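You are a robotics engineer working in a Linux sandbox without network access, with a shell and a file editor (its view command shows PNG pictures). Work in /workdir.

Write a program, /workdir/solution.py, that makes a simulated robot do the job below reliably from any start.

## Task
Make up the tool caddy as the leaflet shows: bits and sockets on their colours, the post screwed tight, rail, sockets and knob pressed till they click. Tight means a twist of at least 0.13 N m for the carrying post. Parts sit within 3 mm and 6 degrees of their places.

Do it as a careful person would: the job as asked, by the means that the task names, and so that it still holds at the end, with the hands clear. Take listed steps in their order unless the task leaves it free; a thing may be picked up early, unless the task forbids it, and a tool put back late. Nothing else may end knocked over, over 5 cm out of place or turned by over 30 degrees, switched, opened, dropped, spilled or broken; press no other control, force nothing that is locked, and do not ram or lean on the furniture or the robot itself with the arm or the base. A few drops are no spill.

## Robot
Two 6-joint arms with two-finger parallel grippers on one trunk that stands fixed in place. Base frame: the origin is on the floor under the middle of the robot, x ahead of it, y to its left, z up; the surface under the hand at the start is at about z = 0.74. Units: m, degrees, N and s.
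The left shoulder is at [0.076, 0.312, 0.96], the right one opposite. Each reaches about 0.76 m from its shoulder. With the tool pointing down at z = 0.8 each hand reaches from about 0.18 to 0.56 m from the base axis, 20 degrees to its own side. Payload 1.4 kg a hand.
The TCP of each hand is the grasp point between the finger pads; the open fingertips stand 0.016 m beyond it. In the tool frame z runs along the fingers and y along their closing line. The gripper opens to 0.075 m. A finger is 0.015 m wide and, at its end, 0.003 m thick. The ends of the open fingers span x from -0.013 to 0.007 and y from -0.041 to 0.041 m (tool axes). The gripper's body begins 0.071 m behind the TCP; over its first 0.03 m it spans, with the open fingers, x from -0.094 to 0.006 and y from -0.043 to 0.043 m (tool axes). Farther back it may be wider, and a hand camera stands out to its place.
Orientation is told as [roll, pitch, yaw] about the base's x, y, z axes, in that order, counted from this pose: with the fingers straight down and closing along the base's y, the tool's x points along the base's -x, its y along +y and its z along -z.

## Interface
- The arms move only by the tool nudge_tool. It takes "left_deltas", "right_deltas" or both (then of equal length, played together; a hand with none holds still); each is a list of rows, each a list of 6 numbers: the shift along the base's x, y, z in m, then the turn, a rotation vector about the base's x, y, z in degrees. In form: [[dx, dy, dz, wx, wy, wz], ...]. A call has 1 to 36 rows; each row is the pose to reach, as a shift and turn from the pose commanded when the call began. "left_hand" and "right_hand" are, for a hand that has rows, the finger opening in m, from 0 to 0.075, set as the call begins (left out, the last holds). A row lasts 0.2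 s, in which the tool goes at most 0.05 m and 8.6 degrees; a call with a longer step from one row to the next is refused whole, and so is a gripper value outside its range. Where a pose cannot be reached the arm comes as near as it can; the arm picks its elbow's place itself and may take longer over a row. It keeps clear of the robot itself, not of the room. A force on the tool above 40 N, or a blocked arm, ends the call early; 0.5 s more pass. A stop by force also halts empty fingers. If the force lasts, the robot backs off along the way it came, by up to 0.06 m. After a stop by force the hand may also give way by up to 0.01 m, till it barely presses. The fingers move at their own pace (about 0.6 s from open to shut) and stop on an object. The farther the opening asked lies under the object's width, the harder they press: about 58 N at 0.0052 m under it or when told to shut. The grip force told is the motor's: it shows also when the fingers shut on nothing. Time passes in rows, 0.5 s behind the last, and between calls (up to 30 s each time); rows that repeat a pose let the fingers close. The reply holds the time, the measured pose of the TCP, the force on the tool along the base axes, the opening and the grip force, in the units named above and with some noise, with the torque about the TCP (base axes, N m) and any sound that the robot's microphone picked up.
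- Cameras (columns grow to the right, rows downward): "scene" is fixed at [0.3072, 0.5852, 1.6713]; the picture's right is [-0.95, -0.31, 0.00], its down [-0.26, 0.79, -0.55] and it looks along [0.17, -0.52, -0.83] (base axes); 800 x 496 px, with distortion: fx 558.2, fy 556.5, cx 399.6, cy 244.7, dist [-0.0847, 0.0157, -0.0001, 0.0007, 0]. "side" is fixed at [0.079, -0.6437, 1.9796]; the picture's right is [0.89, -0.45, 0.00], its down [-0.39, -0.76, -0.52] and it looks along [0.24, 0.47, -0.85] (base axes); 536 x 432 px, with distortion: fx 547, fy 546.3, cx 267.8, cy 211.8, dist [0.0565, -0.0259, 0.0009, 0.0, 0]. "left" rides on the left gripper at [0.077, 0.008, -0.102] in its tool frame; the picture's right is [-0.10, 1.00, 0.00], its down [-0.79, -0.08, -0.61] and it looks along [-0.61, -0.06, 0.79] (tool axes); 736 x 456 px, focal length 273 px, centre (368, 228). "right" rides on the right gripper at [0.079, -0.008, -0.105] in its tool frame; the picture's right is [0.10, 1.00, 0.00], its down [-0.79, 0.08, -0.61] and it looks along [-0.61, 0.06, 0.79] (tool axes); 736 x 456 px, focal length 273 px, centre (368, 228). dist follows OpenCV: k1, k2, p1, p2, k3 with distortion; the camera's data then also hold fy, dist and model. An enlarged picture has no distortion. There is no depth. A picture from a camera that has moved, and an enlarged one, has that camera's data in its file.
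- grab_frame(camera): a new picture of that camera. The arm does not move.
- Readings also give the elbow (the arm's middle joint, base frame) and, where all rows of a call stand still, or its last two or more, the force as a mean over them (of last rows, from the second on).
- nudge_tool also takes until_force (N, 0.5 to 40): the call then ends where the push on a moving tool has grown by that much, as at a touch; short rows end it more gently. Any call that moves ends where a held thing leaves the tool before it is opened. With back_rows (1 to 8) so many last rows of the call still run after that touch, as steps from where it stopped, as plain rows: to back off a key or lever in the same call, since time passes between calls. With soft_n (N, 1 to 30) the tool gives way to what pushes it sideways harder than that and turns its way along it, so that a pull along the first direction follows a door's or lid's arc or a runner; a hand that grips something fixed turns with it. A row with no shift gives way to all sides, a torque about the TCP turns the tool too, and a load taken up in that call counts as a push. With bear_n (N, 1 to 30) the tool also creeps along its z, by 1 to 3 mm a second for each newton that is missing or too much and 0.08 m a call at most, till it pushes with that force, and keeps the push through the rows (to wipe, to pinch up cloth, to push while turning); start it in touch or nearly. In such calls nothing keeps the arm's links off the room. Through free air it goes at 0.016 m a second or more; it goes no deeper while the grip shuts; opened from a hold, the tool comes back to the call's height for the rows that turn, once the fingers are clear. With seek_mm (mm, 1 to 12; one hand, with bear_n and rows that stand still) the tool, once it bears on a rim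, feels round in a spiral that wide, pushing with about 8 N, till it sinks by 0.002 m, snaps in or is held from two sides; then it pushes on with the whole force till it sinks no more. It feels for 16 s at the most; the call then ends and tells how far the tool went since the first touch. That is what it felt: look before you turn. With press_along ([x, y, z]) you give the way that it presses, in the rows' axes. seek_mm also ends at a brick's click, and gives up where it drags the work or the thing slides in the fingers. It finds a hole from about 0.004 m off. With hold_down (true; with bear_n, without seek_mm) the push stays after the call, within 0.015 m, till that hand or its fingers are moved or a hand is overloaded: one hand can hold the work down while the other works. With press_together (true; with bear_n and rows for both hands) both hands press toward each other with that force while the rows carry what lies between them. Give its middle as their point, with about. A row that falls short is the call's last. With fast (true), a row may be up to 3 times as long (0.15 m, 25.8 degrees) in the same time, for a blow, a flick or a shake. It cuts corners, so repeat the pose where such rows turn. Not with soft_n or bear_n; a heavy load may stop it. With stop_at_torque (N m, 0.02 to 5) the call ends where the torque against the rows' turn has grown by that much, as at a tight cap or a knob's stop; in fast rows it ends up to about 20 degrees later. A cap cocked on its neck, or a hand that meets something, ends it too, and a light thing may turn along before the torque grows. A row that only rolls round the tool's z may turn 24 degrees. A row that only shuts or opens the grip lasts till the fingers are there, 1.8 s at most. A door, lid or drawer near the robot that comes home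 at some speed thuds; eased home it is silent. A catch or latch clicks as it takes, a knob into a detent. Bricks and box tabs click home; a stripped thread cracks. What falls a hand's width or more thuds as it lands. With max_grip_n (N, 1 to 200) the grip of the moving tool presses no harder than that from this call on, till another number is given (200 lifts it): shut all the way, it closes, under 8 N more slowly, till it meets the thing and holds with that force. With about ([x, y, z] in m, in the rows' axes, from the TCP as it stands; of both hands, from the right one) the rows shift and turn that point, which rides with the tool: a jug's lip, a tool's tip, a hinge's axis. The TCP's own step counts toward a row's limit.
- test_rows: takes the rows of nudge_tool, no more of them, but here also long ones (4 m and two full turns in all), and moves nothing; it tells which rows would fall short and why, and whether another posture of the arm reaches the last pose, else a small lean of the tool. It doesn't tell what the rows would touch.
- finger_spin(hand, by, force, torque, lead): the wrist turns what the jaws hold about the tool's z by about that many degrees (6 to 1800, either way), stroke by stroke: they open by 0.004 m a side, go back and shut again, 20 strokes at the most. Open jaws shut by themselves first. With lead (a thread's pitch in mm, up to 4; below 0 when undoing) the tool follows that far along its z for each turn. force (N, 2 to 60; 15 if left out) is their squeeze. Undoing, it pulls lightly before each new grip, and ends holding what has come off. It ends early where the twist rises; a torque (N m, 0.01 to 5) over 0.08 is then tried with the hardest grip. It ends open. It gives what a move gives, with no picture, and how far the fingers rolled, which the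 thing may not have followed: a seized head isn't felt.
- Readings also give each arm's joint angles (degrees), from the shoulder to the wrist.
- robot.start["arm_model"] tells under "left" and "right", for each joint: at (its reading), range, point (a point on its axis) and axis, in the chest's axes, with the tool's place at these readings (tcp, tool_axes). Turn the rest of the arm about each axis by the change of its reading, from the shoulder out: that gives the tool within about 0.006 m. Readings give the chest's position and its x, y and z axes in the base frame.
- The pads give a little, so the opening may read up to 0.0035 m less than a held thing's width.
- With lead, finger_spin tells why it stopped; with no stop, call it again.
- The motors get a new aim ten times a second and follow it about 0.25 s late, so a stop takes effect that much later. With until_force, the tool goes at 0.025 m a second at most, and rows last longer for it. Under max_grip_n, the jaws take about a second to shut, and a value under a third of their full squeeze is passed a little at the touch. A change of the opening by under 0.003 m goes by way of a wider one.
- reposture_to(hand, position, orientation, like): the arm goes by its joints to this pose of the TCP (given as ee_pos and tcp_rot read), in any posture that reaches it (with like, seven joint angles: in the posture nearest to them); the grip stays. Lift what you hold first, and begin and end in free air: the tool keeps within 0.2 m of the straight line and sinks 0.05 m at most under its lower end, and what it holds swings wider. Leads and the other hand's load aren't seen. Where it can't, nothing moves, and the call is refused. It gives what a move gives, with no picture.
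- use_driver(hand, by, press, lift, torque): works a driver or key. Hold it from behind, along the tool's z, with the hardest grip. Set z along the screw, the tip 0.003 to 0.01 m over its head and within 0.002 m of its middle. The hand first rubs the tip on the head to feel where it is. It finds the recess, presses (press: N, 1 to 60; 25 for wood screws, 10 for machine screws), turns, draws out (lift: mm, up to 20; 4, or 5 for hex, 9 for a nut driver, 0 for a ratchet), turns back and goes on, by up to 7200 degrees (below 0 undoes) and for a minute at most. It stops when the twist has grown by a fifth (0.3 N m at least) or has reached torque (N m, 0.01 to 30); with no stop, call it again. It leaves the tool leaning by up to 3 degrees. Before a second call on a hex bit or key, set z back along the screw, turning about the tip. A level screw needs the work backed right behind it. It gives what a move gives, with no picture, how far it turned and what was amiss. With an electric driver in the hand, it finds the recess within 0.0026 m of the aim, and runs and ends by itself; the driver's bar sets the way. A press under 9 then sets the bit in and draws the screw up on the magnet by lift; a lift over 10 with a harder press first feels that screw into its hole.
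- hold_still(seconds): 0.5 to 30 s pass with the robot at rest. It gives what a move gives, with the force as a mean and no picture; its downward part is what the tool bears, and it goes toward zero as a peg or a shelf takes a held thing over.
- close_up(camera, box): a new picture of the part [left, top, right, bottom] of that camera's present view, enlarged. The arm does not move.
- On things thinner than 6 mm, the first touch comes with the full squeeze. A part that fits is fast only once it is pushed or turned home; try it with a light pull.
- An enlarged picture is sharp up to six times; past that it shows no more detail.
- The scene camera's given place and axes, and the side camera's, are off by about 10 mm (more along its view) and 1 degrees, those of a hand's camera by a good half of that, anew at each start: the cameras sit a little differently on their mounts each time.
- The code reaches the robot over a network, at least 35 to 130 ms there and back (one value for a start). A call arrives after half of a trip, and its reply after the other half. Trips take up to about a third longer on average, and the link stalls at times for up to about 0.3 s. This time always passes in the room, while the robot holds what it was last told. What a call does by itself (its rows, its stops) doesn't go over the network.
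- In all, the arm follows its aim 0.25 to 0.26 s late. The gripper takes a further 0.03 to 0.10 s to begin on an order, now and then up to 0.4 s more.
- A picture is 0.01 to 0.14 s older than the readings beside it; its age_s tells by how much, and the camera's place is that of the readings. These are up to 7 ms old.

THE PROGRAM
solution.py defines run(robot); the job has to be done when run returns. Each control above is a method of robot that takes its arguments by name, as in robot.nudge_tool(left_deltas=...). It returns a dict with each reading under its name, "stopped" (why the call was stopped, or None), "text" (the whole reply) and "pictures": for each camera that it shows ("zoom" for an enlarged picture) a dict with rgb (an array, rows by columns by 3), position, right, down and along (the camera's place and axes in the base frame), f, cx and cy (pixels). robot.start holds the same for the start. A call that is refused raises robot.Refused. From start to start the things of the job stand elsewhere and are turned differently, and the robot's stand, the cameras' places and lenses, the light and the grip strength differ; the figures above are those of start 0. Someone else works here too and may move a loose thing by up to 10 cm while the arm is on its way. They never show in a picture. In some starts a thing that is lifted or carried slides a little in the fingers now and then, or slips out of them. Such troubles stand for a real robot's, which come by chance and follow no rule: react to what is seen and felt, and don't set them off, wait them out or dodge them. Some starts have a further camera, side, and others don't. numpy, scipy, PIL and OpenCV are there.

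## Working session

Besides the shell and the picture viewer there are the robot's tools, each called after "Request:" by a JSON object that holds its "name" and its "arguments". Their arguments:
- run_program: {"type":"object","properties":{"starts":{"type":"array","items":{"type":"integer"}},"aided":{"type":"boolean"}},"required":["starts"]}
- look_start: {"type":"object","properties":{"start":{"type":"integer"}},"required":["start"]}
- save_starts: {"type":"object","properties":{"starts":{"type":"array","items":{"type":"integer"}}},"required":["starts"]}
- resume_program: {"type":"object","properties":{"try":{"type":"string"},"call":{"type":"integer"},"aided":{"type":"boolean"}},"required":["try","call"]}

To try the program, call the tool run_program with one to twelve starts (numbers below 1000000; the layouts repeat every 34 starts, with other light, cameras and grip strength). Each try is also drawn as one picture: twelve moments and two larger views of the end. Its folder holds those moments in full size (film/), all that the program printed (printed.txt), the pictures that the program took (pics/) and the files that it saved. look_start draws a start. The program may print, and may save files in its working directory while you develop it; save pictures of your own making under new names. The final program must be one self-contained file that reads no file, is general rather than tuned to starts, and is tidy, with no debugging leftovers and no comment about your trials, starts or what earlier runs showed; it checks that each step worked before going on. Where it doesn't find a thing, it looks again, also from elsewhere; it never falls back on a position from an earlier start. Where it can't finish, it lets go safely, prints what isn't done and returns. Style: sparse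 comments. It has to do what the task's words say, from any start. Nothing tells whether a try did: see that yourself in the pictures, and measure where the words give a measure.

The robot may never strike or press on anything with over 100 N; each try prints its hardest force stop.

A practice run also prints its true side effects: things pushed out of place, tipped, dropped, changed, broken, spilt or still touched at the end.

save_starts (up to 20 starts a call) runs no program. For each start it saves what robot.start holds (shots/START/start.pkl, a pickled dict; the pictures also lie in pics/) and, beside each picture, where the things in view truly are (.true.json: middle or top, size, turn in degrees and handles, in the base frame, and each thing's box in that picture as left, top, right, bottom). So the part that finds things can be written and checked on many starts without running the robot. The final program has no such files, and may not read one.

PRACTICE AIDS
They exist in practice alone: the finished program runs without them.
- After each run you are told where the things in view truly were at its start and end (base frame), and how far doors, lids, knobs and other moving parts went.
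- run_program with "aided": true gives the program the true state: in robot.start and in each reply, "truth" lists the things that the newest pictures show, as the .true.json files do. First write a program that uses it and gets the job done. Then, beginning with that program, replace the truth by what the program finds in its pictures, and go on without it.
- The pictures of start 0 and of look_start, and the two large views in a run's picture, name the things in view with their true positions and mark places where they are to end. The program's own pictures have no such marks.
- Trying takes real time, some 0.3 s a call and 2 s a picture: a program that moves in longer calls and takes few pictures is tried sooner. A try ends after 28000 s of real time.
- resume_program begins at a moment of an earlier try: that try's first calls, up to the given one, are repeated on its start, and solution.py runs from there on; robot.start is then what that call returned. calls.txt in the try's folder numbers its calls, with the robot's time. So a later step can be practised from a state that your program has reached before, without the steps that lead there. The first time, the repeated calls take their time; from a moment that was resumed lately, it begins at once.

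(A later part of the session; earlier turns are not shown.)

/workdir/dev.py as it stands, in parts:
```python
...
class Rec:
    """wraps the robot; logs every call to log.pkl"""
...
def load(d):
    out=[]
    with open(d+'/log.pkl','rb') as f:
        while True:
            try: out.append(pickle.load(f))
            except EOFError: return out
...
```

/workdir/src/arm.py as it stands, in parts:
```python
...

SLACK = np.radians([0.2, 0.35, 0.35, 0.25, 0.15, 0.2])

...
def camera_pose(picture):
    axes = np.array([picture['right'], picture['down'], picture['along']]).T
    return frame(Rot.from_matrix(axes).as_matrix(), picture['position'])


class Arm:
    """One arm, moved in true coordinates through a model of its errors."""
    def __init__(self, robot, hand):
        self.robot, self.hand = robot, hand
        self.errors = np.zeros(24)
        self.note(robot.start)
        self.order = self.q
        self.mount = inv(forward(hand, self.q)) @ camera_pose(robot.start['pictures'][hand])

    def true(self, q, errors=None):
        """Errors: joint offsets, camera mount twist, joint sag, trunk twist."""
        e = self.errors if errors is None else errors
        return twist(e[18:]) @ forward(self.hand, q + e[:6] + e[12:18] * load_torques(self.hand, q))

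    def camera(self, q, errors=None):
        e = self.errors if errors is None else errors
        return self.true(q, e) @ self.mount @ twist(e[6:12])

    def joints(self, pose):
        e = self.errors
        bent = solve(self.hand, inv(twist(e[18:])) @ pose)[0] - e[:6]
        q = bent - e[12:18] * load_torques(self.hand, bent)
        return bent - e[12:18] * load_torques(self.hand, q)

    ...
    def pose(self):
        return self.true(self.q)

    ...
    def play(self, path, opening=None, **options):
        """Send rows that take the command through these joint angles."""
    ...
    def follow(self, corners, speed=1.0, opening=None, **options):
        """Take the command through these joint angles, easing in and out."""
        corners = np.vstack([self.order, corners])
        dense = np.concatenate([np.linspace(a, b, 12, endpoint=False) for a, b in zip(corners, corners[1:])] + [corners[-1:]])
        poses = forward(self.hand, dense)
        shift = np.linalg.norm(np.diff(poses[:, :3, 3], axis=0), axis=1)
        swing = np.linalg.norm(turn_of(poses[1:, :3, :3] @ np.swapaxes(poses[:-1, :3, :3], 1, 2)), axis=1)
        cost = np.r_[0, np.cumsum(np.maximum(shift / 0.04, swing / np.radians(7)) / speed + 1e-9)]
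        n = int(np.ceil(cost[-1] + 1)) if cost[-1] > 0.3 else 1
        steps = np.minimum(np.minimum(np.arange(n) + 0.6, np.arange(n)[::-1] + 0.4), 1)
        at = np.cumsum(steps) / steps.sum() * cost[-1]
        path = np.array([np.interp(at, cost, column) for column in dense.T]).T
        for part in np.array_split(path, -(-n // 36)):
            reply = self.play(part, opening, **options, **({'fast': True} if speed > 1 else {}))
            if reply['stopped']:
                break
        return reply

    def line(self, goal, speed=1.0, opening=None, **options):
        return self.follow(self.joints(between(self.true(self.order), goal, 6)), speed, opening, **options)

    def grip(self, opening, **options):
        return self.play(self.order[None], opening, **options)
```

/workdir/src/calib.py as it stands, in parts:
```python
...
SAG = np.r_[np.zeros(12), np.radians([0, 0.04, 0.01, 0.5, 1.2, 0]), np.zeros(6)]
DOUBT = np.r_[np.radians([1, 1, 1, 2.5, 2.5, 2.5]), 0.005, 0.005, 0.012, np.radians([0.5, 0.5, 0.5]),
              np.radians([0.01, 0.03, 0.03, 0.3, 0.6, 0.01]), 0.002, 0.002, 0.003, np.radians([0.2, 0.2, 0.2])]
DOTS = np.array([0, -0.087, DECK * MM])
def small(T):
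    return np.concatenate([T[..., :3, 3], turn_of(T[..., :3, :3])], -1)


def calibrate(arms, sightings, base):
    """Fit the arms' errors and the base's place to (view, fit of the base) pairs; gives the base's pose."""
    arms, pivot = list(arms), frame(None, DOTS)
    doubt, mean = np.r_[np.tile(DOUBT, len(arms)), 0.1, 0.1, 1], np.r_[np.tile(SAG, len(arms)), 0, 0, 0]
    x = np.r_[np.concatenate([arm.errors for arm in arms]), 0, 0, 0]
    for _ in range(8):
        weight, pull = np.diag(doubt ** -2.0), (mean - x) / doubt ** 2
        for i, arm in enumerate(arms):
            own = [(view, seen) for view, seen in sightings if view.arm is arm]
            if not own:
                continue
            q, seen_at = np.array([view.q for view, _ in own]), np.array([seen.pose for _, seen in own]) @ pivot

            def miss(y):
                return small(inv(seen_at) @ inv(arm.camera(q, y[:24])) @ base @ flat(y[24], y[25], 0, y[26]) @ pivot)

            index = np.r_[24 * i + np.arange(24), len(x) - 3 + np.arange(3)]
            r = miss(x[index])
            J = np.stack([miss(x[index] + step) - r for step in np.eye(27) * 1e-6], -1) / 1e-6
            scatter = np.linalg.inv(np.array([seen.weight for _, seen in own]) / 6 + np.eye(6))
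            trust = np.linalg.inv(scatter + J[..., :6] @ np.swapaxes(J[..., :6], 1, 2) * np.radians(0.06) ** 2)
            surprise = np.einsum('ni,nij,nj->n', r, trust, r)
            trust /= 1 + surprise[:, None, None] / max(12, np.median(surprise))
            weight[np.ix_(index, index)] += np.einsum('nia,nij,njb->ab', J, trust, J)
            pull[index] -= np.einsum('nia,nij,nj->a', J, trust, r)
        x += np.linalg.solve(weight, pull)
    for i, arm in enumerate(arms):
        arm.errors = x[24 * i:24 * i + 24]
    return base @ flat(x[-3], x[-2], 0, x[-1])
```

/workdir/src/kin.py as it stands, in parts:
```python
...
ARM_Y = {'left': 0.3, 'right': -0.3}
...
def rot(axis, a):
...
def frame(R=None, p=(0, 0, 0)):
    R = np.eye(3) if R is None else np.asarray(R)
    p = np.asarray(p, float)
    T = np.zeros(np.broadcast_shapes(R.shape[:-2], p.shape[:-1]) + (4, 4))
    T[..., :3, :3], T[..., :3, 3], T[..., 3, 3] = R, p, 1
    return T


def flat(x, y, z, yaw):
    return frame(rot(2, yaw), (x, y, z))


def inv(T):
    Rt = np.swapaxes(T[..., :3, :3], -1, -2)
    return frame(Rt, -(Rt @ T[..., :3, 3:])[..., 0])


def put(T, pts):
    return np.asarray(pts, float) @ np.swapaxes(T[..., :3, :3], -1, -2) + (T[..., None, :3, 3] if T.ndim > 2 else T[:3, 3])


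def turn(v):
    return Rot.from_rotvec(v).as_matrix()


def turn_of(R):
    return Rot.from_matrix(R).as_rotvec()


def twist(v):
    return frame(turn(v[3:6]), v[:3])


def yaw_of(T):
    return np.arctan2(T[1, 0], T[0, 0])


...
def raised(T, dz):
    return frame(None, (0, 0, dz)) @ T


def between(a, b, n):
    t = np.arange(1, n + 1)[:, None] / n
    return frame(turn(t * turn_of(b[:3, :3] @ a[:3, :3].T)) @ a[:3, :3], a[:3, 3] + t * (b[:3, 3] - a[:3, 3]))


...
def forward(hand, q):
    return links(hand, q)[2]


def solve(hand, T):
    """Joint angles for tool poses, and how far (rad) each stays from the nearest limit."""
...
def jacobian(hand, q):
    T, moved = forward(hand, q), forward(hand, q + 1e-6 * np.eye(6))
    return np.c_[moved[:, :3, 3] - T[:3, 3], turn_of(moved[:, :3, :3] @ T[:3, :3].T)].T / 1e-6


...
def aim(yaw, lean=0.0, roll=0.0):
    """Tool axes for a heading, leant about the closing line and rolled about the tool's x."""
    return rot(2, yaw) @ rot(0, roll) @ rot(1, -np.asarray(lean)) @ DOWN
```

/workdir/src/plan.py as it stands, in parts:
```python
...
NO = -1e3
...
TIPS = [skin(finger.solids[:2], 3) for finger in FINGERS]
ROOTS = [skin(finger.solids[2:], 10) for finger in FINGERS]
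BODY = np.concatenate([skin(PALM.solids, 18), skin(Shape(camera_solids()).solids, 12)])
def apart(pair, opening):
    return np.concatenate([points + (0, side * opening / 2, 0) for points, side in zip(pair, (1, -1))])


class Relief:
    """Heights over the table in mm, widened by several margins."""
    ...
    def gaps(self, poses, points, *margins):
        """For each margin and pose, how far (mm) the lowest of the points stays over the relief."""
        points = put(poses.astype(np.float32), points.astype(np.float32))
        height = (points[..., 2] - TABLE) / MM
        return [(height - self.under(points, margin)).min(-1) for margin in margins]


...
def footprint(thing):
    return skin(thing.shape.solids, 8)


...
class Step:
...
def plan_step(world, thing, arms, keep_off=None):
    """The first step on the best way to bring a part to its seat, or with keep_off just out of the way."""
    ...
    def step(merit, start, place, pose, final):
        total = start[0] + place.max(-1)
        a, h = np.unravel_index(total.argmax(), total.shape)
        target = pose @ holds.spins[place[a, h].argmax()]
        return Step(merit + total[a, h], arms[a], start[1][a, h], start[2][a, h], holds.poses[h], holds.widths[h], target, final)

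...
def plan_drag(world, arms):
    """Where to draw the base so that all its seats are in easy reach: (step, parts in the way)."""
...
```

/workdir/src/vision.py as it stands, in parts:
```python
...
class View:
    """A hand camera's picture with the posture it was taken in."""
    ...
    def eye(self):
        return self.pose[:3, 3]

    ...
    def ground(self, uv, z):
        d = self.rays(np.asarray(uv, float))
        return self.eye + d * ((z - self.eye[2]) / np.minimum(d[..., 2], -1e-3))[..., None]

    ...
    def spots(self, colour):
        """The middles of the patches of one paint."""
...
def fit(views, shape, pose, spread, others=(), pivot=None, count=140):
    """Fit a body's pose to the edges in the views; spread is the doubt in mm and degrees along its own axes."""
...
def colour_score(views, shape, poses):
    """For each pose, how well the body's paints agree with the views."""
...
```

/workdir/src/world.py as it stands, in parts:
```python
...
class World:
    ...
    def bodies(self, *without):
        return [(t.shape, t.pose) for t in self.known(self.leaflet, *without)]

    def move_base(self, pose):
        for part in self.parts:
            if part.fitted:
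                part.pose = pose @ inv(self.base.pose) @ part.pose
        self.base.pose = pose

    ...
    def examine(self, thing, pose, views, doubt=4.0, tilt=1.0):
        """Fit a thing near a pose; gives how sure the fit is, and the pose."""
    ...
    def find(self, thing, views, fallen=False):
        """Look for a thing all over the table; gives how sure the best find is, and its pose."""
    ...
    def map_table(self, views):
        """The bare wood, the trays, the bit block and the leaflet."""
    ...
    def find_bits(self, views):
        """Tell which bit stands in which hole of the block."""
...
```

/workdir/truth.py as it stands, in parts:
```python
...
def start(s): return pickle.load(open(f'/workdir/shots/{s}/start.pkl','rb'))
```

View /workdir/v/a.png

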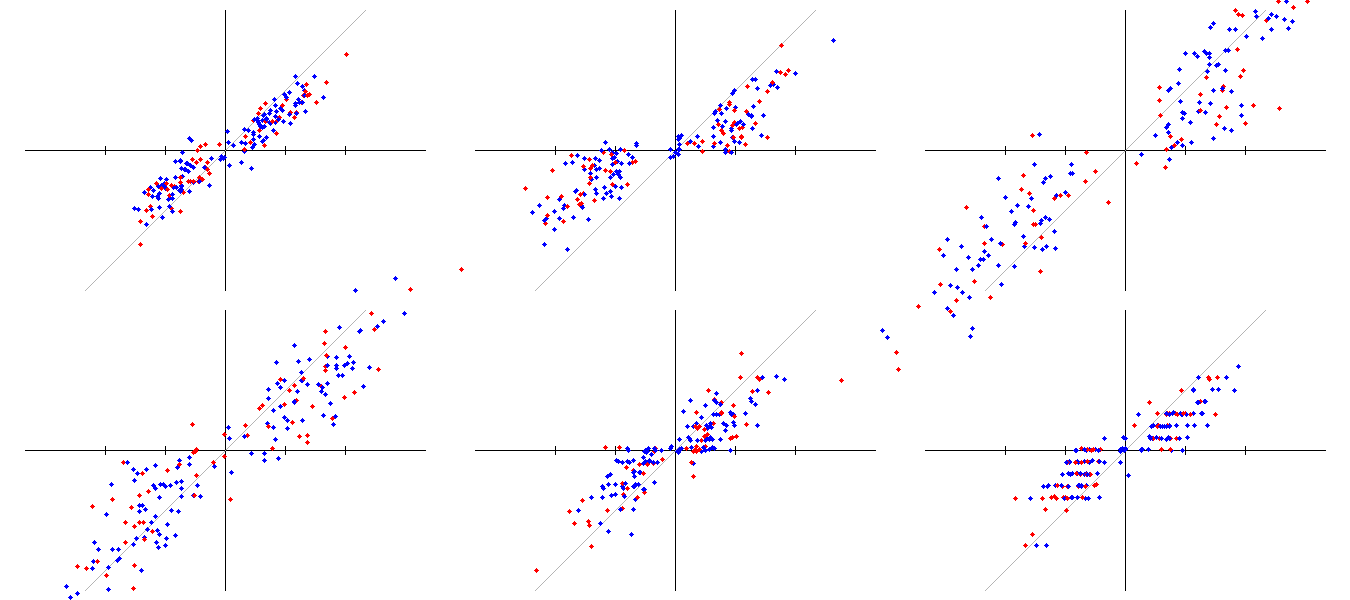

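```bash
cd /workdir && cat > solution.py <<'E'
import sys; sys.path.insert(0,'/workdir')
from dev import *
from arm import *
d=np.radians
def run(robot):
    R=Rec(robot); rng=np.random.default_rng(0); a=Arm(R,'right'); out=[]
    def err(G): return (a.pose[:3,3]-G[:3,3])*1e3
    for k in range(40):
        G=frame(aim(rng.uniform(-.2,1.4),rng.uniform(0,.5)),(rng.uniform(.36,.45),rng.uniform(-.2,-.05),.93)); mode=k%4
        a.follow([a.joints(raised(G,.04))],2)
        g=a.joints(G); side=np.sign(g-a.q); log=[]
        wig=lambda g,side:np.array([g+k*SLACK*side for k in (2,-1.5,1,-.5,0)])
        path=a.joints(between(a.true(a.order),G,3))
        a.play(np.vstack([path,wig(g,side)]) if mode!=2 else a.joints(between(a.true(a.order),G,8)))
        log.append((a.order-g,a.q-g,err(G)))
        for i in range(4):
            e=-err(G)/1e3; new=a.joints(frame(None,e*(.8,.6,1,1)[mode])@a.true(a.order))
            if mode==0: a.play(new[None])
            if mode==1: a.play(wig(new,side))
            if mode==2: a.play(np.linspace(a.order,new,4)[1:])
            if mode==3:
                new=a.order.copy(); new[3:5]+=np.linalg.solve(jacobian('right',a.q)[:2,3:5],e[:2]); a.play(new[None])
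            log.append((a.order-g,a.q-g,err(G)))
        out.append((mode,log))
    for m in range(4):
        E=np.array([[l[2] for l in log] for mode,log in out if mode==m]); r=np.hypot(E[...,0],E[...,1]); print(m,'xy rms',np.sqrt((r**2).mean(0)).round(2),'best so far',np.minimum.accumulate(r,1).mean(0).round(2),'z',E[...,2].mean(0).round(1),E[...,2].std(0).round(1))
    pickle.dump(out,open('out.pkl','wb'))
E
```

```text
(no output)
```

Request:
{"name": "run_program", "arguments": {"starts": [0], "aided": true}}

```text
start 0: the program ran to its end; ended at 315 s after 240 calls; force stops 0; side effects: none; picture: runs/012_start0/film.png
truly, at the start (base frame, m): caddy base middle [0.485, 0.031, 0.757], turned -95.0 degrees; bit holder middle [0.539, 0.317, 0.754], turned 74.0 degrees; red ringed bit middle [0.433, 0.26, 0.769], turned -90.0 degrees; orange ringed bit middle [0.478, 0.296, 0.769], turned -90.0 degrees; yellow ringed bit middle [0.433, 0.368, 0.769], turned -90.0 degrees; green ringed bit middle [0.478, 0.332, 0.769], turned -90.0 degrees; blue ringed bit middle [0.478, 0.26, 0.769], turned -90.0 degrees; purple ringed bit middle [0.433, 0.332, 0.769], turned -90.0 degrees; white ringed bit middle [0.478, 0.368, 0.769], turned -90.0 degrees; black ringed bit middle [0.433, 0.296, 0.769], turned -90.0 degrees; pocket level middle [0.711, 0.359, 0.751], turned 67.0 degrees; bit driver middle [0.47, -0.424, 0.753], turned -94.0 degrees; socket rail middle [0.518, -0.169, 0.753], turned 0.0 degrees; red ringed socket middle [0.466, -0.335, 0.758], turned 93.0 degrees; orange ringed socket middle [0.632, 0.002, 0.754], turned -130.0 degrees; yellow ringed socket middle [0.582, -0.345, 0.758], turned -117.0 degrees
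truly, at the end (base frame, m): caddy base middle [0.485, 0.031, 0.757], turned -95.0 degrees; bit holder middle [0.539, 0.317, 0.754], turned 74.0 degrees; red ringed bit middle [0.433, 0.26, 0.769], turned -90.0 degrees; orange ringed bit middle [0.478, 0.296, 0.769], turned -90.0 degrees; yellow ringed bit middle [0.433, 0.368, 0.769], turned -90.0 degrees; green ringed bit middle [0.478, 0.332, 0.769], turned -90.0 degrees; blue ringed bit middle [0.478, 0.26, 0.769], turned -90.0 degrees; purple ringed bit middle [0.433, 0.332, 0.769], turned -90.0 degrees; white ringed bit middle [0.478, 0.368, 0.769], turned -90.0 degrees; black ringed bit middle [0.433, 0.296, 0.769], turned -90.0 degrees; pocket level middle [0.711, 0.359, 0.751], turned 67.0 degrees; bit driver middle [0.47, -0.424, 0.753], turned -94.0 degrees; socket rail middle [0.518, -0.169, 0.753], turned 0.0 degrees; red ringed socket middle [0.466, -0.335, 0.758], turned 93.0 degrees; orange ringed socket middle [0.632, 0.002, 0.754], turned -130.0 degrees; yellow ringed socket middle [0.582, -0.345, 0.758], turned -117.0 degrees
0 xy rms [0.86 0.61 0.49 0.66 0.35] best so far [0.7  0.49 0.31 0.29 0.26] z [-0.7 -0.1  0.2  0.2 -0. ] [0.9 0.7 0.5 0.3 0.5]
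1 xy rms [0.87 0.88 0.59 0.8  0.78] best so far [0.8  0.62 0.46 0.4  0.28] z [-0.8 -0.4 -0.5  0.3 -0.1] [0.9 0.9 0.8 1.2 0.9]
2 xy rms [0.94 0.61 0.6  0.54 0.5 ] best so far [0.88 0.51 0.43 0.29 0.28] z [ 0.5 -0.2 -0.4 -0.2 -0.2] [1.6 0.8 0.5 0.8 0.7]
3 xy rms [1.04 0.8  0.76 0.66 0.57] best so far [0.95 0.54 0.46 0.32 0.31] z [-1.2 -1.  -1.2 -1.  -1. ] [0.6 0.9 0.8 0.8 0.9]
```

```bash
cd /workdir
python3 - <<'E'
s=open('src/arm.py').read()
s=s.replace("SLACK = np.radians([0.2, 0.35, 0.35, 0.25, 0.15, 0.2])","STIFFNESS = np.array([75, 75, 75, 13, 13, 13])")
s=s.replace("""        for part in np.array_split(path, -(-n // 36)):""","""        path = np.vstack([path, path[-1:]]) if speed > 1 else path
        for part in np.array_split(path, -(-len(path) // 36)):""")
s+='''
    def settle(self, goal, speed=0.5, near=0.0006, tries=5):
        """Go to a pose, and correct for friction till the readings agree with it."""
        reply = self.line(goal, speed)
        for _ in range(tries):
            miss = np.r_[goal[:3, 3] - self.pose[:3, 3], turn_of(goal[:3, :3] @ self.pose[:3, :3].T)]
            if reply['stopped'] or np.linalg.norm(miss * (1, 1, 0.6, 0.04, 0.04, 0.06)) < near or abs(miss[:3]).max() > 0.008:
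                break
            order = self.true(self.order)
            reply = self.play(self.joints(frame(turn(0.8 * miss[3:]) @ order[:3, :3], order[:3, 3] + 0.8 * miss[:3]))[None])
        return reply

    def press(self, pose, force, rows=4):
        """Wind up the soft joints so that, at this pose, the hand pushes straight down with the force."""
        q = self.joints(pose)
        wound = q - jacobian(self.hand, q)[2] * force / STIFFNESS
        swing = np.linalg.norm(turn_of(forward(self.hand, wound)[:3, :3] @ forward(self.hand, self.order)[:3, :3].T))
        return self.play(np.linspace(self.order, wound, max(rows, int(swing / 0.1) + 1) + 1)[1:])
'''
open('src/arm.py','w').write(s)
s=open('src/calib.py').read()
s+='''

def guess_base(view, base):
    """The base's pose as this one view has it, and how well its colours agree."""
    turns = rot(2, np.radians(np.arange(0, 360, 3)))
    poses = [frame(turns, view.ground(uv, TABLE + DOTS[2] + dz)) @ frame(None, -DOTS - (BIT_X[NAMES[key]] * MM, 0, 0))
             for key in base.keys for uv in view.spots(key)[:4] for dz in (-0.02, -0.007, 0.007, 0.02)]
    if not poses:
        return 0, None
    poses = np.concatenate(poses)
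    merit = colour_score([view], base.shape, poses)
    return merit.max(), poses[merit.argmax()]


def sight_base(view, base, pose, spread):
    found = fit([view], base.shape, pose, spread, pivot=DOTS)
    found.pose = inv(view.pose) @ found.pose
    return [(view, found)] if found.support > 0.7 and found.count > 120 else []


def telling_postures(arm, base, count):
    """Postures that show the base well and together tell most about the arm's errors."""
    rng, n = np.random.default_rng(0), 30000
    poses = frame(aim(rng.uniform(-3.1, 3.1, n), rng.uniform(-0.4, 0.7, n), rng.uniform(-0.4, 0.4, n)),
                  np.c_[base[:2, 3] + rng.uniform(-0.25, 0.25, (n, 2)), rng.uniform(0.9, 0.96, n)])
    q, room = solve(arm.hand, poses)
    q = q[(room > 0.12) & (poses[:, 0, 3] < 0.6) & (poses[:, 0, 3] > 0.22)]
    cameras = arm.camera(q)
    marks = put(inv(cameras), put(base, np.array([(-80, -87, DECK), (80, -87, DECK), (-106, 0, DECK), (106, 0, DECK)]) * MM))
    u, v = np.moveaxis(marks[..., :2] / marks[..., 2:], -1, 0)
    reach = np.linalg.norm(marks, axis=2).mean(1)
    shown = ((marks[..., 2] > 0.05) & (v > -0.72) & (v < 0.3 * abs(u) - 0.2) & (abs(u) < 1.1)).all(1)
    k = np.flatnonzero(shown & (reach < 0.38) & (cameras[:, 2, 3] - TABLE > np.maximum(0.66 * reach, 0.21)))[:300]
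    q, cameras, unit = q[k], cameras[k], np.repeat([0.0007, 0.002], 3)
    changes = [arm.camera(q, arm.errors + step) for step in np.diag(DOUBT) * 1e-3] + [twist(step) @ cameras for step in np.eye(6)[[0, 1, 5]] * 1e-3]
    J = np.stack([small(inv(cameras) @ moved) / unit * 1e3 for moved in changes], -1) if len(k) else np.zeros((0, 6, 27))
    gain, known, chosen = np.swapaxes(J, 1, 2) @ J, np.eye(27), []
    for _ in range(min(count, len(k))):
        chosen.append(np.linalg.slogdet(known + gain)[1].argmax())
        known = known + gain[chosen[-1]]
    return sorted(q[chosen], key=lambda q: q[5] - q[0])
'''
open('src/calib.py','w').write(s)
E
cat > src/job.py <<'E'
import numpy as np
from kin import *
from arm import *
from calib import *
from plan import *

WIDE = (108, 0, 628, 322)
SURVEY = [(25, 0.27, 0.97, 12), (-20, 0.27, 0.97, 14), (-55, 0.32, 0.97, 14), (-45, 0.45, 0.97, 22), (-12, 0.43, 0.97, 22), (20, 0.43, 0.97, 22)]
PARK = (35, 0.25, 0.96, 0)
HAND = np.concatenate([apart(TIPS, 0.02)[::6], apart(TIPS, 0.06)[::6], apart(ROOTS, 0.05), BODY])


def station(arm, bearing, reach, z, lean):
    bearing = np.radians(bearing) * np.sign(ARM_Y[arm.hand])
    return frame(aim(bearing, np.radians(lean)), (0.06 + reach * np.cos(bearing), ARM_Y[arm.hand] + reach * np.sin(bearing), z))


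class Job:
    def __init__(self, robot):
        self.robot, self.world = robot, World()
        self.arms = [Arm(robot, hand) for hand in ARM_Y]
        self.views, self.out = [], None
        for arm in self.arms:
            arm.errors = SAG.copy()

    def look(self, arm, points=None, margin=20):
        """A picture from the hand, enlarged round the points if any are given."""
        box = WIDE
        if points is not None:
            seen = put(inv(arm.camera(arm.q)), points)
            uv = seen[:, :2] / np.maximum(seen[:, 2:], 0.03) * arm.lens[0] + arm.lens[1]
            size = 2 * arm.lens[1]
            lo, hi = np.clip(uv.min(0) - margin, 0, size), np.clip(uv.max(0) + margin, 0, size)
            half = size / 2 * np.clip(((hi - lo) / size).max(), 0.25, 1)
            middle = np.clip((lo + hi) / 2, half, size - half)
            box = (*(middle - half), *(middle + half))
        picture = self.robot.close_up(camera=arm.hand, box=[int(round(v)) for v in box])['pictures']['zoom']
        return View(picture, arm)

    def survey(self):
        base, sightings, best = self.world.base, [], 0
        for arm in self.arms:
            arm.follow([arm.joints(station(arm, *PARK))], 2, 0)
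        for arm in self.arms:
            for place in SURVEY:
                arm.follow([arm.joints(station(arm, *place))], 2)
                self.views.append(self.look(arm))
            for view in self.views[-len(SURVEY):]:
                merit, pose = guess_base(view, base)
                if merit > 0.4:
                    sightings += sight_base(view, base, pose, [3, 3, 8, 3.5, 3.5, 1.5])
                if merit > best and not arm is self.arms[1] or merit > best + 0.1:
                    best, base.pose = merit, flat(*pose[:2, 3], TABLE, yaw_of(pose))
            base.pose = calibrate(self.arms, sightings, base.pose)
            for q in telling_postures(arm, base.pose, 6):
                arm.follow([q], 2)
                view = self.look(arm, put(base.pose, base.shape.corners()))
                self.views.append(view)
                merit, pose = guess_base(view, base)
                if merit > 0.4:
                    sightings += sight_base(view, base, pose, [3, 3, 8, 3.5, 3.5, 1.5])
            arm.follow([arm.joints(station(arm, *PARK))], 2)
        for spread in ([2, 2, 2, 0.5, 0.5, 0.5], [1, 1, 1, 0.25, 0.25, 0.25], None):
            base.pose = calibrate(self.arms, sightings, base.pose)
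            for view in self.views:
                view.place()
            if spread:
                sightings = sum((sight_base(view, base, base.pose, spread) for view in self.views), [])
        print('sightings', [sum(v.arm is a for v, _ in sightings) for a in self.arms])

    def take_stock(self):
        world = self.world
        world.map_table(self.views)
        world.find_bits(self.views)
        for part in (world.holder, world.rail, world.driver, world.level, world.knob, *world.sockets, world.post):
            sure, pose = world.find(part, self.views)
            part.pose = pose if sure > 0.2 else None
            print(part.name[:4], round(sure, 2), end=' ')

    def travel(self, arm, goal, opening=None, load=None):
        """Go up, over and down to a pose, no higher than the way needs. Load is a part and its hold."""
        if self.out is not None and self.out is not arm:
            self.park()
        self.out, points, here = arm, HAND, arm.true(arm.order)
        if load:
            points = np.concatenate([points, put(inv(load[1]), footprint(load[0]))])
        relief = Relief(self.world.known(*(load or ())[:1]))
        for z in np.arange(min(here[2, 3], goal[2, 3]), 0.99, 0.015):
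            ends = [raised(pose, max(z - pose[2, 3], 0)) for pose in (here, goal)]
            if relief.gaps(arm.true(np.linspace(*arm.joints(np.array(ends)), 25)), points, 16)[0].min() > 14:
                break
        corners = np.concatenate([between(here, ends[0], 3), ends[:1], between(ends[1], ends[1], 1), between(ends[1], goal, 3)])
        if ends[0][2, 3] > here[2, 3] + 0.003:
            arm.line(ends[0])
        return arm.follow(arm.joints(corners[4:]), 1.0 if load else 1.8, opening)

    def park(self):
        arm = self.out
        if arm is not None:
            self.travel(arm, station(arm, *PARK), 0.0)
            self.out = None

    def sight_caddy(self, view, about, held=()):
        """The base's pose as the hand sees it from where it now is."""
        world = self.world
        found = fit([view], world.base.shape, world.base.pose, [3, 3, 1.2, 0.3, 0.3, 1], world.bodies(world.base, *held[:1]) + [held[1:]] * bool(held),
                    about, 200)
        print('   base %.2f %d' % (found.support, found.count), (small(inv(world.base.pose) @ found.pose) * np.repeat([1e3, 57.3], 3)).round(1))
        if found.support < 0.55:
            return None
        world.move_base(flat(*found.pose[:2, 3], TABLE, yaw_of(found.pose)))
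        return found.pose

    def pick(self, part, step):
        arm, world = step.arm, self.world
        self.travel(arm, raised(step.grasp, 0.05), step.opening)
        view = self.look(arm, put(part.pose, part.shape.corners()), 40)
        was = part.pose
        if part is world.base:
            self.sight_caddy(view, step.hold[:3, 3])
        else:
            sure, pose = world.examine(part, was, [view], 3, 0.4)
            print('   pick %.2f' % sure, (small(inv(was) @ pose) * np.repeat([1e3, 57.3], 3)).round(1))
            part.pose = pose
        grasp = flat(*part.pose[:3, 3], yaw_of(part.pose @ inv(was))) @ frame(None, -was[:3, 3]) @ step.grasp
        arm.settle(raised(grasp, 0.012), near=0.001, tries=2)
        arm.settle(grasp, 0.3, 0.001, 3)
        before = arm.pose
        arm.grip(0)
        held = inv(part.pose) @ arm.pose
        print('   grip %.1f of %.1f' % (arm.opening * 1e3, step.width * 1e3), (small(inv(step.hold) @ held) * np.repeat([1e3, 57.3], 3)).round(1))

    def in_hand(self, part, step, view):
        arm, world = step.arm, self.world
        pose = view.tool @ inv(step.hold)
        found = fit([view], part.shape, pose, [2, 0.6, 1.2, 0.4, 1.5, 0.5 * (part.turns > 0)], world.bodies(part), step.hold[:3, 3])
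        print('   held %.2f %d' % (found.support, found.count), (small(inv(pose) @ found.pose) * np.repeat([1e3, 57.3], 3)).round(1))
        return inv(found.pose) @ view.tool

    def let_go(self, arm, width, play):
        arm.play(arm.q[None])
        arm.grip(width + play)
        arm.line(raised(arm.pose, 0.045), 0.6)

    def set_down(self, part, step):
        arm = step.arm
        self.travel(arm, raised(step.target @ step.hold, 0.02), load=(part, step.hold))
        hold = self.in_hand(part, step, self.look(arm))
        arm.settle(raised(step.target @ hold, 0.004), near=0.002, tries=1)
        arm.line(raised(arm.true(arm.order), -0.007), 0.15)
        print('   down', ((arm.pose @ inv(hold))[:3, 3] - step.target[:3, 3]) * 1e3)
        part.pose = step.target
        self.let_go(arm, step.width, 0.016)

    def drag_base(self, step):
        arm, base = step.arm, self.world.base
        self.pick(base, step)
        arm.line(step.target @ step.hold, 0.3)
        self.world.move_base(step.target)
        self.let_go(arm, step.width, 0.012)
        arm.line(raised(arm.pose, 0.05))
        self.sight_caddy(self.look(arm), np.zeros(3))
E
python3 - <<'E'
s=open('/workdir/src/arm.py').read()
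s=s.replace("""        self.mount = inv(forward(hand, self.q)) @ camera_pose(robot.start['pictures'][hand])""","""        picture = robot.start['pictures'][hand]
        self.mount = inv(forward(hand, self.q)) @ camera_pose(picture)
        self.lens = picture['f'], np.array([picture['cx'], picture['cy']])""")
open('/workdir/src/arm.py','w').write(s)
E
cat > ck.py <<'E'
from dev import *
from job import *
def save(J,tag=''):
    n=J.robot.n+getattr(J,'n0',0)
    S=dict(n=n,table=J.world.table,things=[(t.pose,t.fitted,t.seat) for t in J.world.things],out=J.arms.index(J.out) if J.out else None,
           arms=[{k:v for k,v in a.__dict__.items() if k not in('robot','reply')} for a in J.arms],extra=getattr(J,'extra',None))
    pickle.dump(S,open(f'ck_{n}.pkl','wb')); print('== ck',n,tag,'t=%.0f'%max(a.reply['clock'] for a in J.arms))
def restore(robot,path,cls=None):
    S=pickle.load(open(path,'rb')); cls=cls or Job; st=robot.start
    robot.start=pickle.load(open('/workdir/shots/0/start.pkl','rb')); J=cls(robot); robot.start=st
    J.n0=S['n']; J.world.table=S['table']; J.extra=S['extra']
    for t,(p,f,s) in zip(J.world.things,S['things']): t.pose,t.fitted=p,f
    for a,x in zip(J.arms,S['arms']): a.__dict__.update(x)
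    J.out=None if S['out'] is None else J.arms[S['out']]
    return J
def sh(T): return (small(T)*np.repeat([1e3,57.3],3)).round(1)
def snd(r): return [l for l in r['text'].split('\n') if not l.startswith(('clock','left','right','chest'))]
E
cat > solution.py <<'E'
import sys; sys.path.insert(0,'/workdir')
from ck import *
def run(robot):
    J=Job(Rec(robot)); W=J.world
    t0=time.process_time(); J.survey(); print('cpu',time.process_time()-t0); J.take_stock(); save(J,'stock'); print('cpu',time.process_time()-t0)
    st,bl=plan_drag(W,J.arms); print([b.name for b in bl])
    if st and not bl: J.drag_base(st); save(J,'drag')
    for part in (W.level,W.driver):
        st=plan_step(W,part,J.arms); print(part.name,st.arm.hand,st.merit,st.final)
        if st.final: continue
        J.pick(part,st); J.set_down(part,st); save(J,part.name)
    J.park()
E
```

```text
(no output)
```

Request:
{"name": "run_program", "arguments": {"starts": [0], "aided": true}}

```text
start 0: the program ran to its end; ended at 150 s after 100 calls; force stops 0; side effects: none; picture: runs/013_start0/film.png
truly, at the start (base frame, m): caddy base middle [0.485, 0.031, 0.757], turned -95.0 degrees; bit holder middle [0.539, 0.317, 0.754], turned 74.0 degrees; red ringed bit middle [0.433, 0.26, 0.769], turned -90.0 degrees; orange ringed bit middle [0.478, 0.296, 0.769], turned -90.0 degrees; yellow ringed bit middle [0.433, 0.368, 0.769], turned -90.0 degrees; green ringed bit middle [0.478, 0.332, 0.769], turned -90.0 degrees; blue ringed bit middle [0.478, 0.26, 0.769], turned -90.0 degrees; purple ringed bit middle [0.433, 0.332, 0.769], turned -90.0 degrees; white ringed bit middle [0.478, 0.368, 0.769], turned -90.0 degrees; black ringed bit middle [0.433, 0.296, 0.769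], turned -90.0 degrees; pocket level middle [0.711, 0.359, 0.751], turned 67.0 degrees; bit driver middle [0.47, -0.424, 0.753], turned -94.0 degrees; socket rail middle [0.518, -0.169, 0.753], turned 0.0 degrees; red ringed socket middle [0.466, -0.335, 0.758], turned 93.0 degrees; orange ringed socket middle [0.632, 0.002, 0.754], turned -130.0 degrees; yellow ringed socket middle [0.582, -0.345, 0.758], turned -117.0 degrees
truly, at the end (base frame, m): caddy base middle [0.429, 0.047, 0.757], turned -95.0 degrees; bit holder middle [0.528, 0.316, 0.754], turned 111.0 degrees; red ringed bit middle [0.43, 0.258, 0.769], turned -89.0 degrees; orange ringed bit middle [0.475, 0.294, 0.769], turned -89.0 degrees; yellow ringed bit middle [0.429, 0.366, 0.769], turned -90.0 degrees; green ringed bit middle [0.475, 0.331, 0.769], turned -89.0 degrees; blue ringed bit middle [0.475, 0.259, 0.769], turned -89.0 degrees; purple ringed bit middle [0.43, 0.33, 0.769], turned -90.0 degrees; white ringed bit middle [0.474, 0.367, 0.769], turned -89.0 degrees; black ringed bit middle [0.43, 0.294, 0.769], turned -89.0 degrees; pocket level middle [0.453, 0.459, 0.751], turned 31.0 degrees; bit driver middle [0.259, -0.099, 0.753], turned -150.0 degrees; socket rail middle [0.518, -0.169, 0.753], turned 0.0 degrees; red ringed socket middle [0.466, -0.335, 0.758], turned 93.0 degrees; orange ringed socket middle [0.632, 0.002, 0.754], turned -130.0 degrees; yellow ringed socket middle [0.582, -0.345, 0.758], turned -117.0 degrees
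sightings [10, 10]
cpu 10.837222859
hold 0.62 rail 0.56 driv 0.61 leve 0.85 knob 0.73 red  0.77 oran 0.6 yell 0.73 gree 0.84 blue 0.82 purp 0.75 post 0.82 == ck 52 stock t=65
cpu 33.465210539000005
[]
   base 0.97 264 [-0.8 -0.   0.9 -0.1 -0.2  0. ]
   grip 30.9 of 31.0 [ 0.4  0.7 -1.3  0.1  0.2 -0.1]
   base 0.30 251 [ 1.5 -2.8  0.8 -0.  -0.1 -0. ]
== ck 67 drag t=108
level left -10.17587284959914 False
   pick 0.90 [ 2.4 -2.4 -1.  -0.2 -0.9  1.3]
   grip 15.1 of 16.0 [-3.4  0.3 -1.1 31.7  3.5 22. ]
   held 0.93 126 [-1.2 -1.4 -0.6 -0.4  1.1  0.4]
   down [2.1913 0.2465 1.3882]
== ck 83 level t=128
driver right -3.8225941720980616 False
   pick 0.47 [ 0.1  0.7 -0.3 -0.  -0.   0.2]
   grip 34.2 of 35.0 [-0.  -0.3  0.2  0.  -0.   0. ]
   held 0.76 150 [ 0.4 -0.6  0.1 -0.  -0.6 -0.2]
   down [0.8525 1.5715 0.4654]
== ck 99 driver t=148
```

View /workdir/runs/013_start0/film.png

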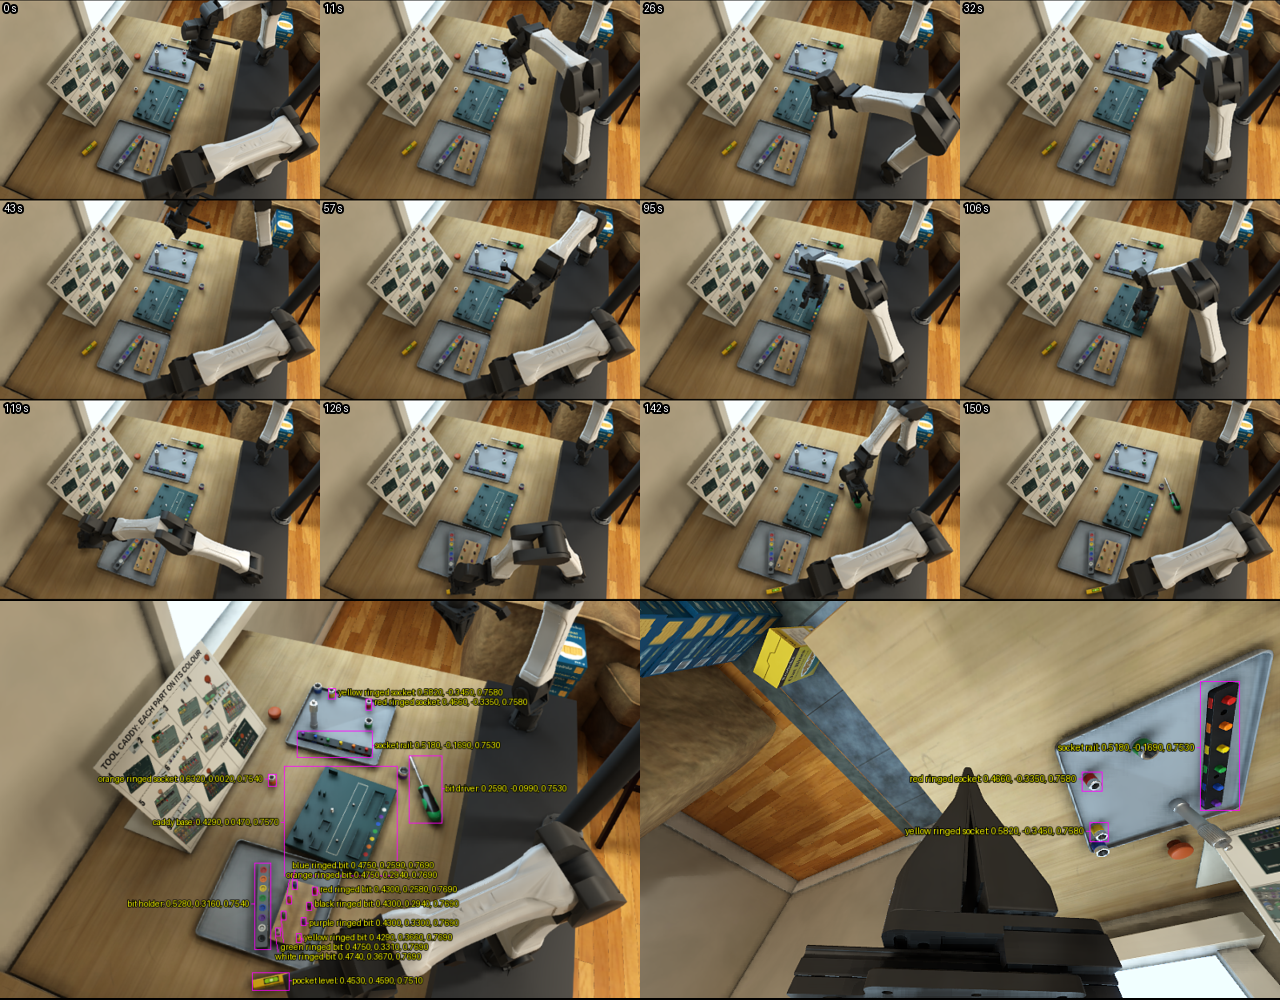

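```bash
cd /workdir && cat > tr.py <<'E'
from dev import *
dr=sys.argv[1]; a,b=int(sys.argv[2]),int(sys.argv[3]); h=None
for n,name,kw,r in load('runs/'+dr):
    if not a<=n<=b: continue
    if name in('close_up','grab_frame'): print(n,name,kw); continue
    h=kw.get('hand') or ('left' if 'left_deltas' in kw else 'right' if 'right_deltas' in kw else h or 'left')
    rows=kw.get(h+'_deltas',[[0]*6]); o={k:v for k,v in kw.items() if 'deltas' not in k}
    print(n,h[0],len(rows),(np.array(rows[-1][:3])*1e3).round(1),o,'t%.1f'%r['clock'],(np.array(r[h+'_ee_pos'])*1e3).round(1),np.array(r[h+'_tcp_rot']),'F',r[h+'_wrist_force'],'op %.1f'%(r[h+'_opening']*1e3),r['stopped'] or '',*[l for l in r['text'].split('\n') if not l.startswith(('clock','left','right','chest'))])
E
python3 tr.py 013_start0 58 83 | sed 's/  */ /g'; ls runs/013_start0/pics/*.png | tail -7
```

```text
58 l 1 [-0. -0.3 -2.2] {} t99.1 [424.3 76.8 769.8] [ -3.9 -1.2 -94.7] F [-3.2, 2.7, 1.3] op 43.0 
59 l 1 [ 1.1 0.3 -1. ] {} t99.8 [425.2 77.1 770.1] [ -4. -1.1 -94.6] F [-2.2, 2.0, 0.6] op 43.0 
60 l 1 [ 0.4 0.1 -1.3] {} t100.6 [425.7 77.8 769.7] [ -4.2 -0.9 -94.5] F [-2.3, 1.0, 1.1] op 42.9 
61 l 1 [0. 0. 0.] {'left_hand': 0.0} t102.1 [426.5 77.5 769.8] [ -4. -0.9 -94.5] F [-3.3, 1.5, 2.7] op 30.9 
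62 l 8 [-72. 18.8 4.6] {} t104.3 [371.3 92.1 770.9] [ -1.2 -1.5 -95. ] F [5.9, -1.6, 1.0] op 30.9 
63 l 1 [16.1 -3.9 2.4] {} t105.1 [369.9 92.6 770.8] [ -1.6 -1.5 -95.1] F [1.0, -0.7, -2.9] op 30.9 
64 l 1 [0. 0. 0.] {'left_hand': 0.043} t106.1 [372.7 91.6 770.6] [ -1. -1.8 -95. ] F [1.0, -1.5, -0.7] op 42.9 
65 l 3 [ 1.7 -0.5 44.7] {} t107.3 [372.2 93.4 812. ] [ -1.4 -1.5 -94.9] F [-0.4, 1.0, -0.2] op 42.9 
66 l 3 [-0.4 1.8 46.4] {} t108.4 [370.9 94.8 858.3] [ -1.9 -1.2 -94.9] F [-0.3, -0.1, -0.9] op 42.9 
67 close_up {'camera': 'left', 'box': [108, 0, 628, 322]}
68 l 13 [335. 250.5 -57.8] {'fast': True, 'left_hand': 0.06017993877991494} t112.6 [710.8 344.5 810. ] [-13.2 -39.2 35.8] F [4.2, 0.9, -1.0] op 60.0 
69 close_up {'camera': 'left', 'box': [247, 11, 546, 196]}
70 l 3 [ 3.5 1.1 -39. ] {} t114.0 [711.1 346.2 769.7] [-12.6 -38.9 36.8] F [4.9, 0.4, -1.2] op 60.0 
71 l 1 [-0. -1. -3.6] {} t114.8 [711.1 344.5 765.3] [-12.7 -38.7 36.9] F [-6.8, -1.1, 1.0] op 60.0 
72 l 2 [-0. 0.9 -8.4] {} t115.9 [713.2 347.8 759.4] [-13.2 -39.2 37.3] F [7.4, 0.6, -2.2] op 60.0 
73 l 1 [-1.8 -2.2 -4.9] {} t117.2 [711.5 344. 754.8] [-12.5 -38.7 36.7] F [6.1, 1.0, 0.4] op 60.1 
74 l 1 [-0.4 0.8 -1.3] {} t118.0 [710.8 344.7 753.9] [-12.5 -38.8 36.8] F [-0.4, 0.4, 1.8] op 60.1 
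75 l 1 [0. 0. 0.] {'left_hand': 0.0} t119.3 [711.2 346.5 751.4] [-12.6 -38.7 37.3] F [-5.2, -0.6, 1.8] op 15.1 
76 l 3 [ 0.1 0.1 45. ] {} t120.5 [705.8 344.6 783.2] [-11.4 -37.3 36.4] F [1.6, -0.4, -0.8] op 15.1 
77 l 10 [-269.5 105.8 -23.7] {} t123.1 [430. 444.5 763.1] [ -1.1 -37.6 29.8] F [-1.3, -1.6, 0.3] op 15.1 
78 close_up {'camera': 'left', 'box': [108, 0, 628, 322]}
79 l 2 [ 0. 1.7 -15.9] {} t124.2 [440.6 451. 754.2] [ -1.2 -40.2 29.4] F [-0.2, -0.2, 1.4] op 15.1 
80 l 3 [-0.1 -0. -7. ] {} t125.4 [441.4 451.4 749.6] [ -1.2 -40.4 29.5] F [0.0, -0.1, 1.2] op 15.1 
81 l 1 [2.1 0.3 4.2] {} t126.2 [441.7 451. 749.8] [ -1.2 -40.5 29.4] F [-0.5, -1.2, 0.2] op 15.1 
82 l 1 [0. 0. 0.] {'left_hand': 0.032} t127.2 [441.6 451.3 749.7] [ -1.2 -40.5 29.5] F [0.7, -0.2, 0.6] op 32.0 
83 l 3 [ 0.5 0. 45.2] {} t128.4 [440.8 450.9 791.8] [ -1.2 -40.2 29.5] F [-0.1, -0.8, -1.7] op 32.0 
runs/013_start0/pics/060_zoom.png
runs/013_start0/pics/065_zoom.png
runs/013_start0/pics/080_zoom.png
runs/013_start0/pics/083_zoom.png
runs/013_start0/pics/093_zoom.png
runs/013_start0/pics/102_zoom.png
runs/013_start0/pics/112_zoom.png
```

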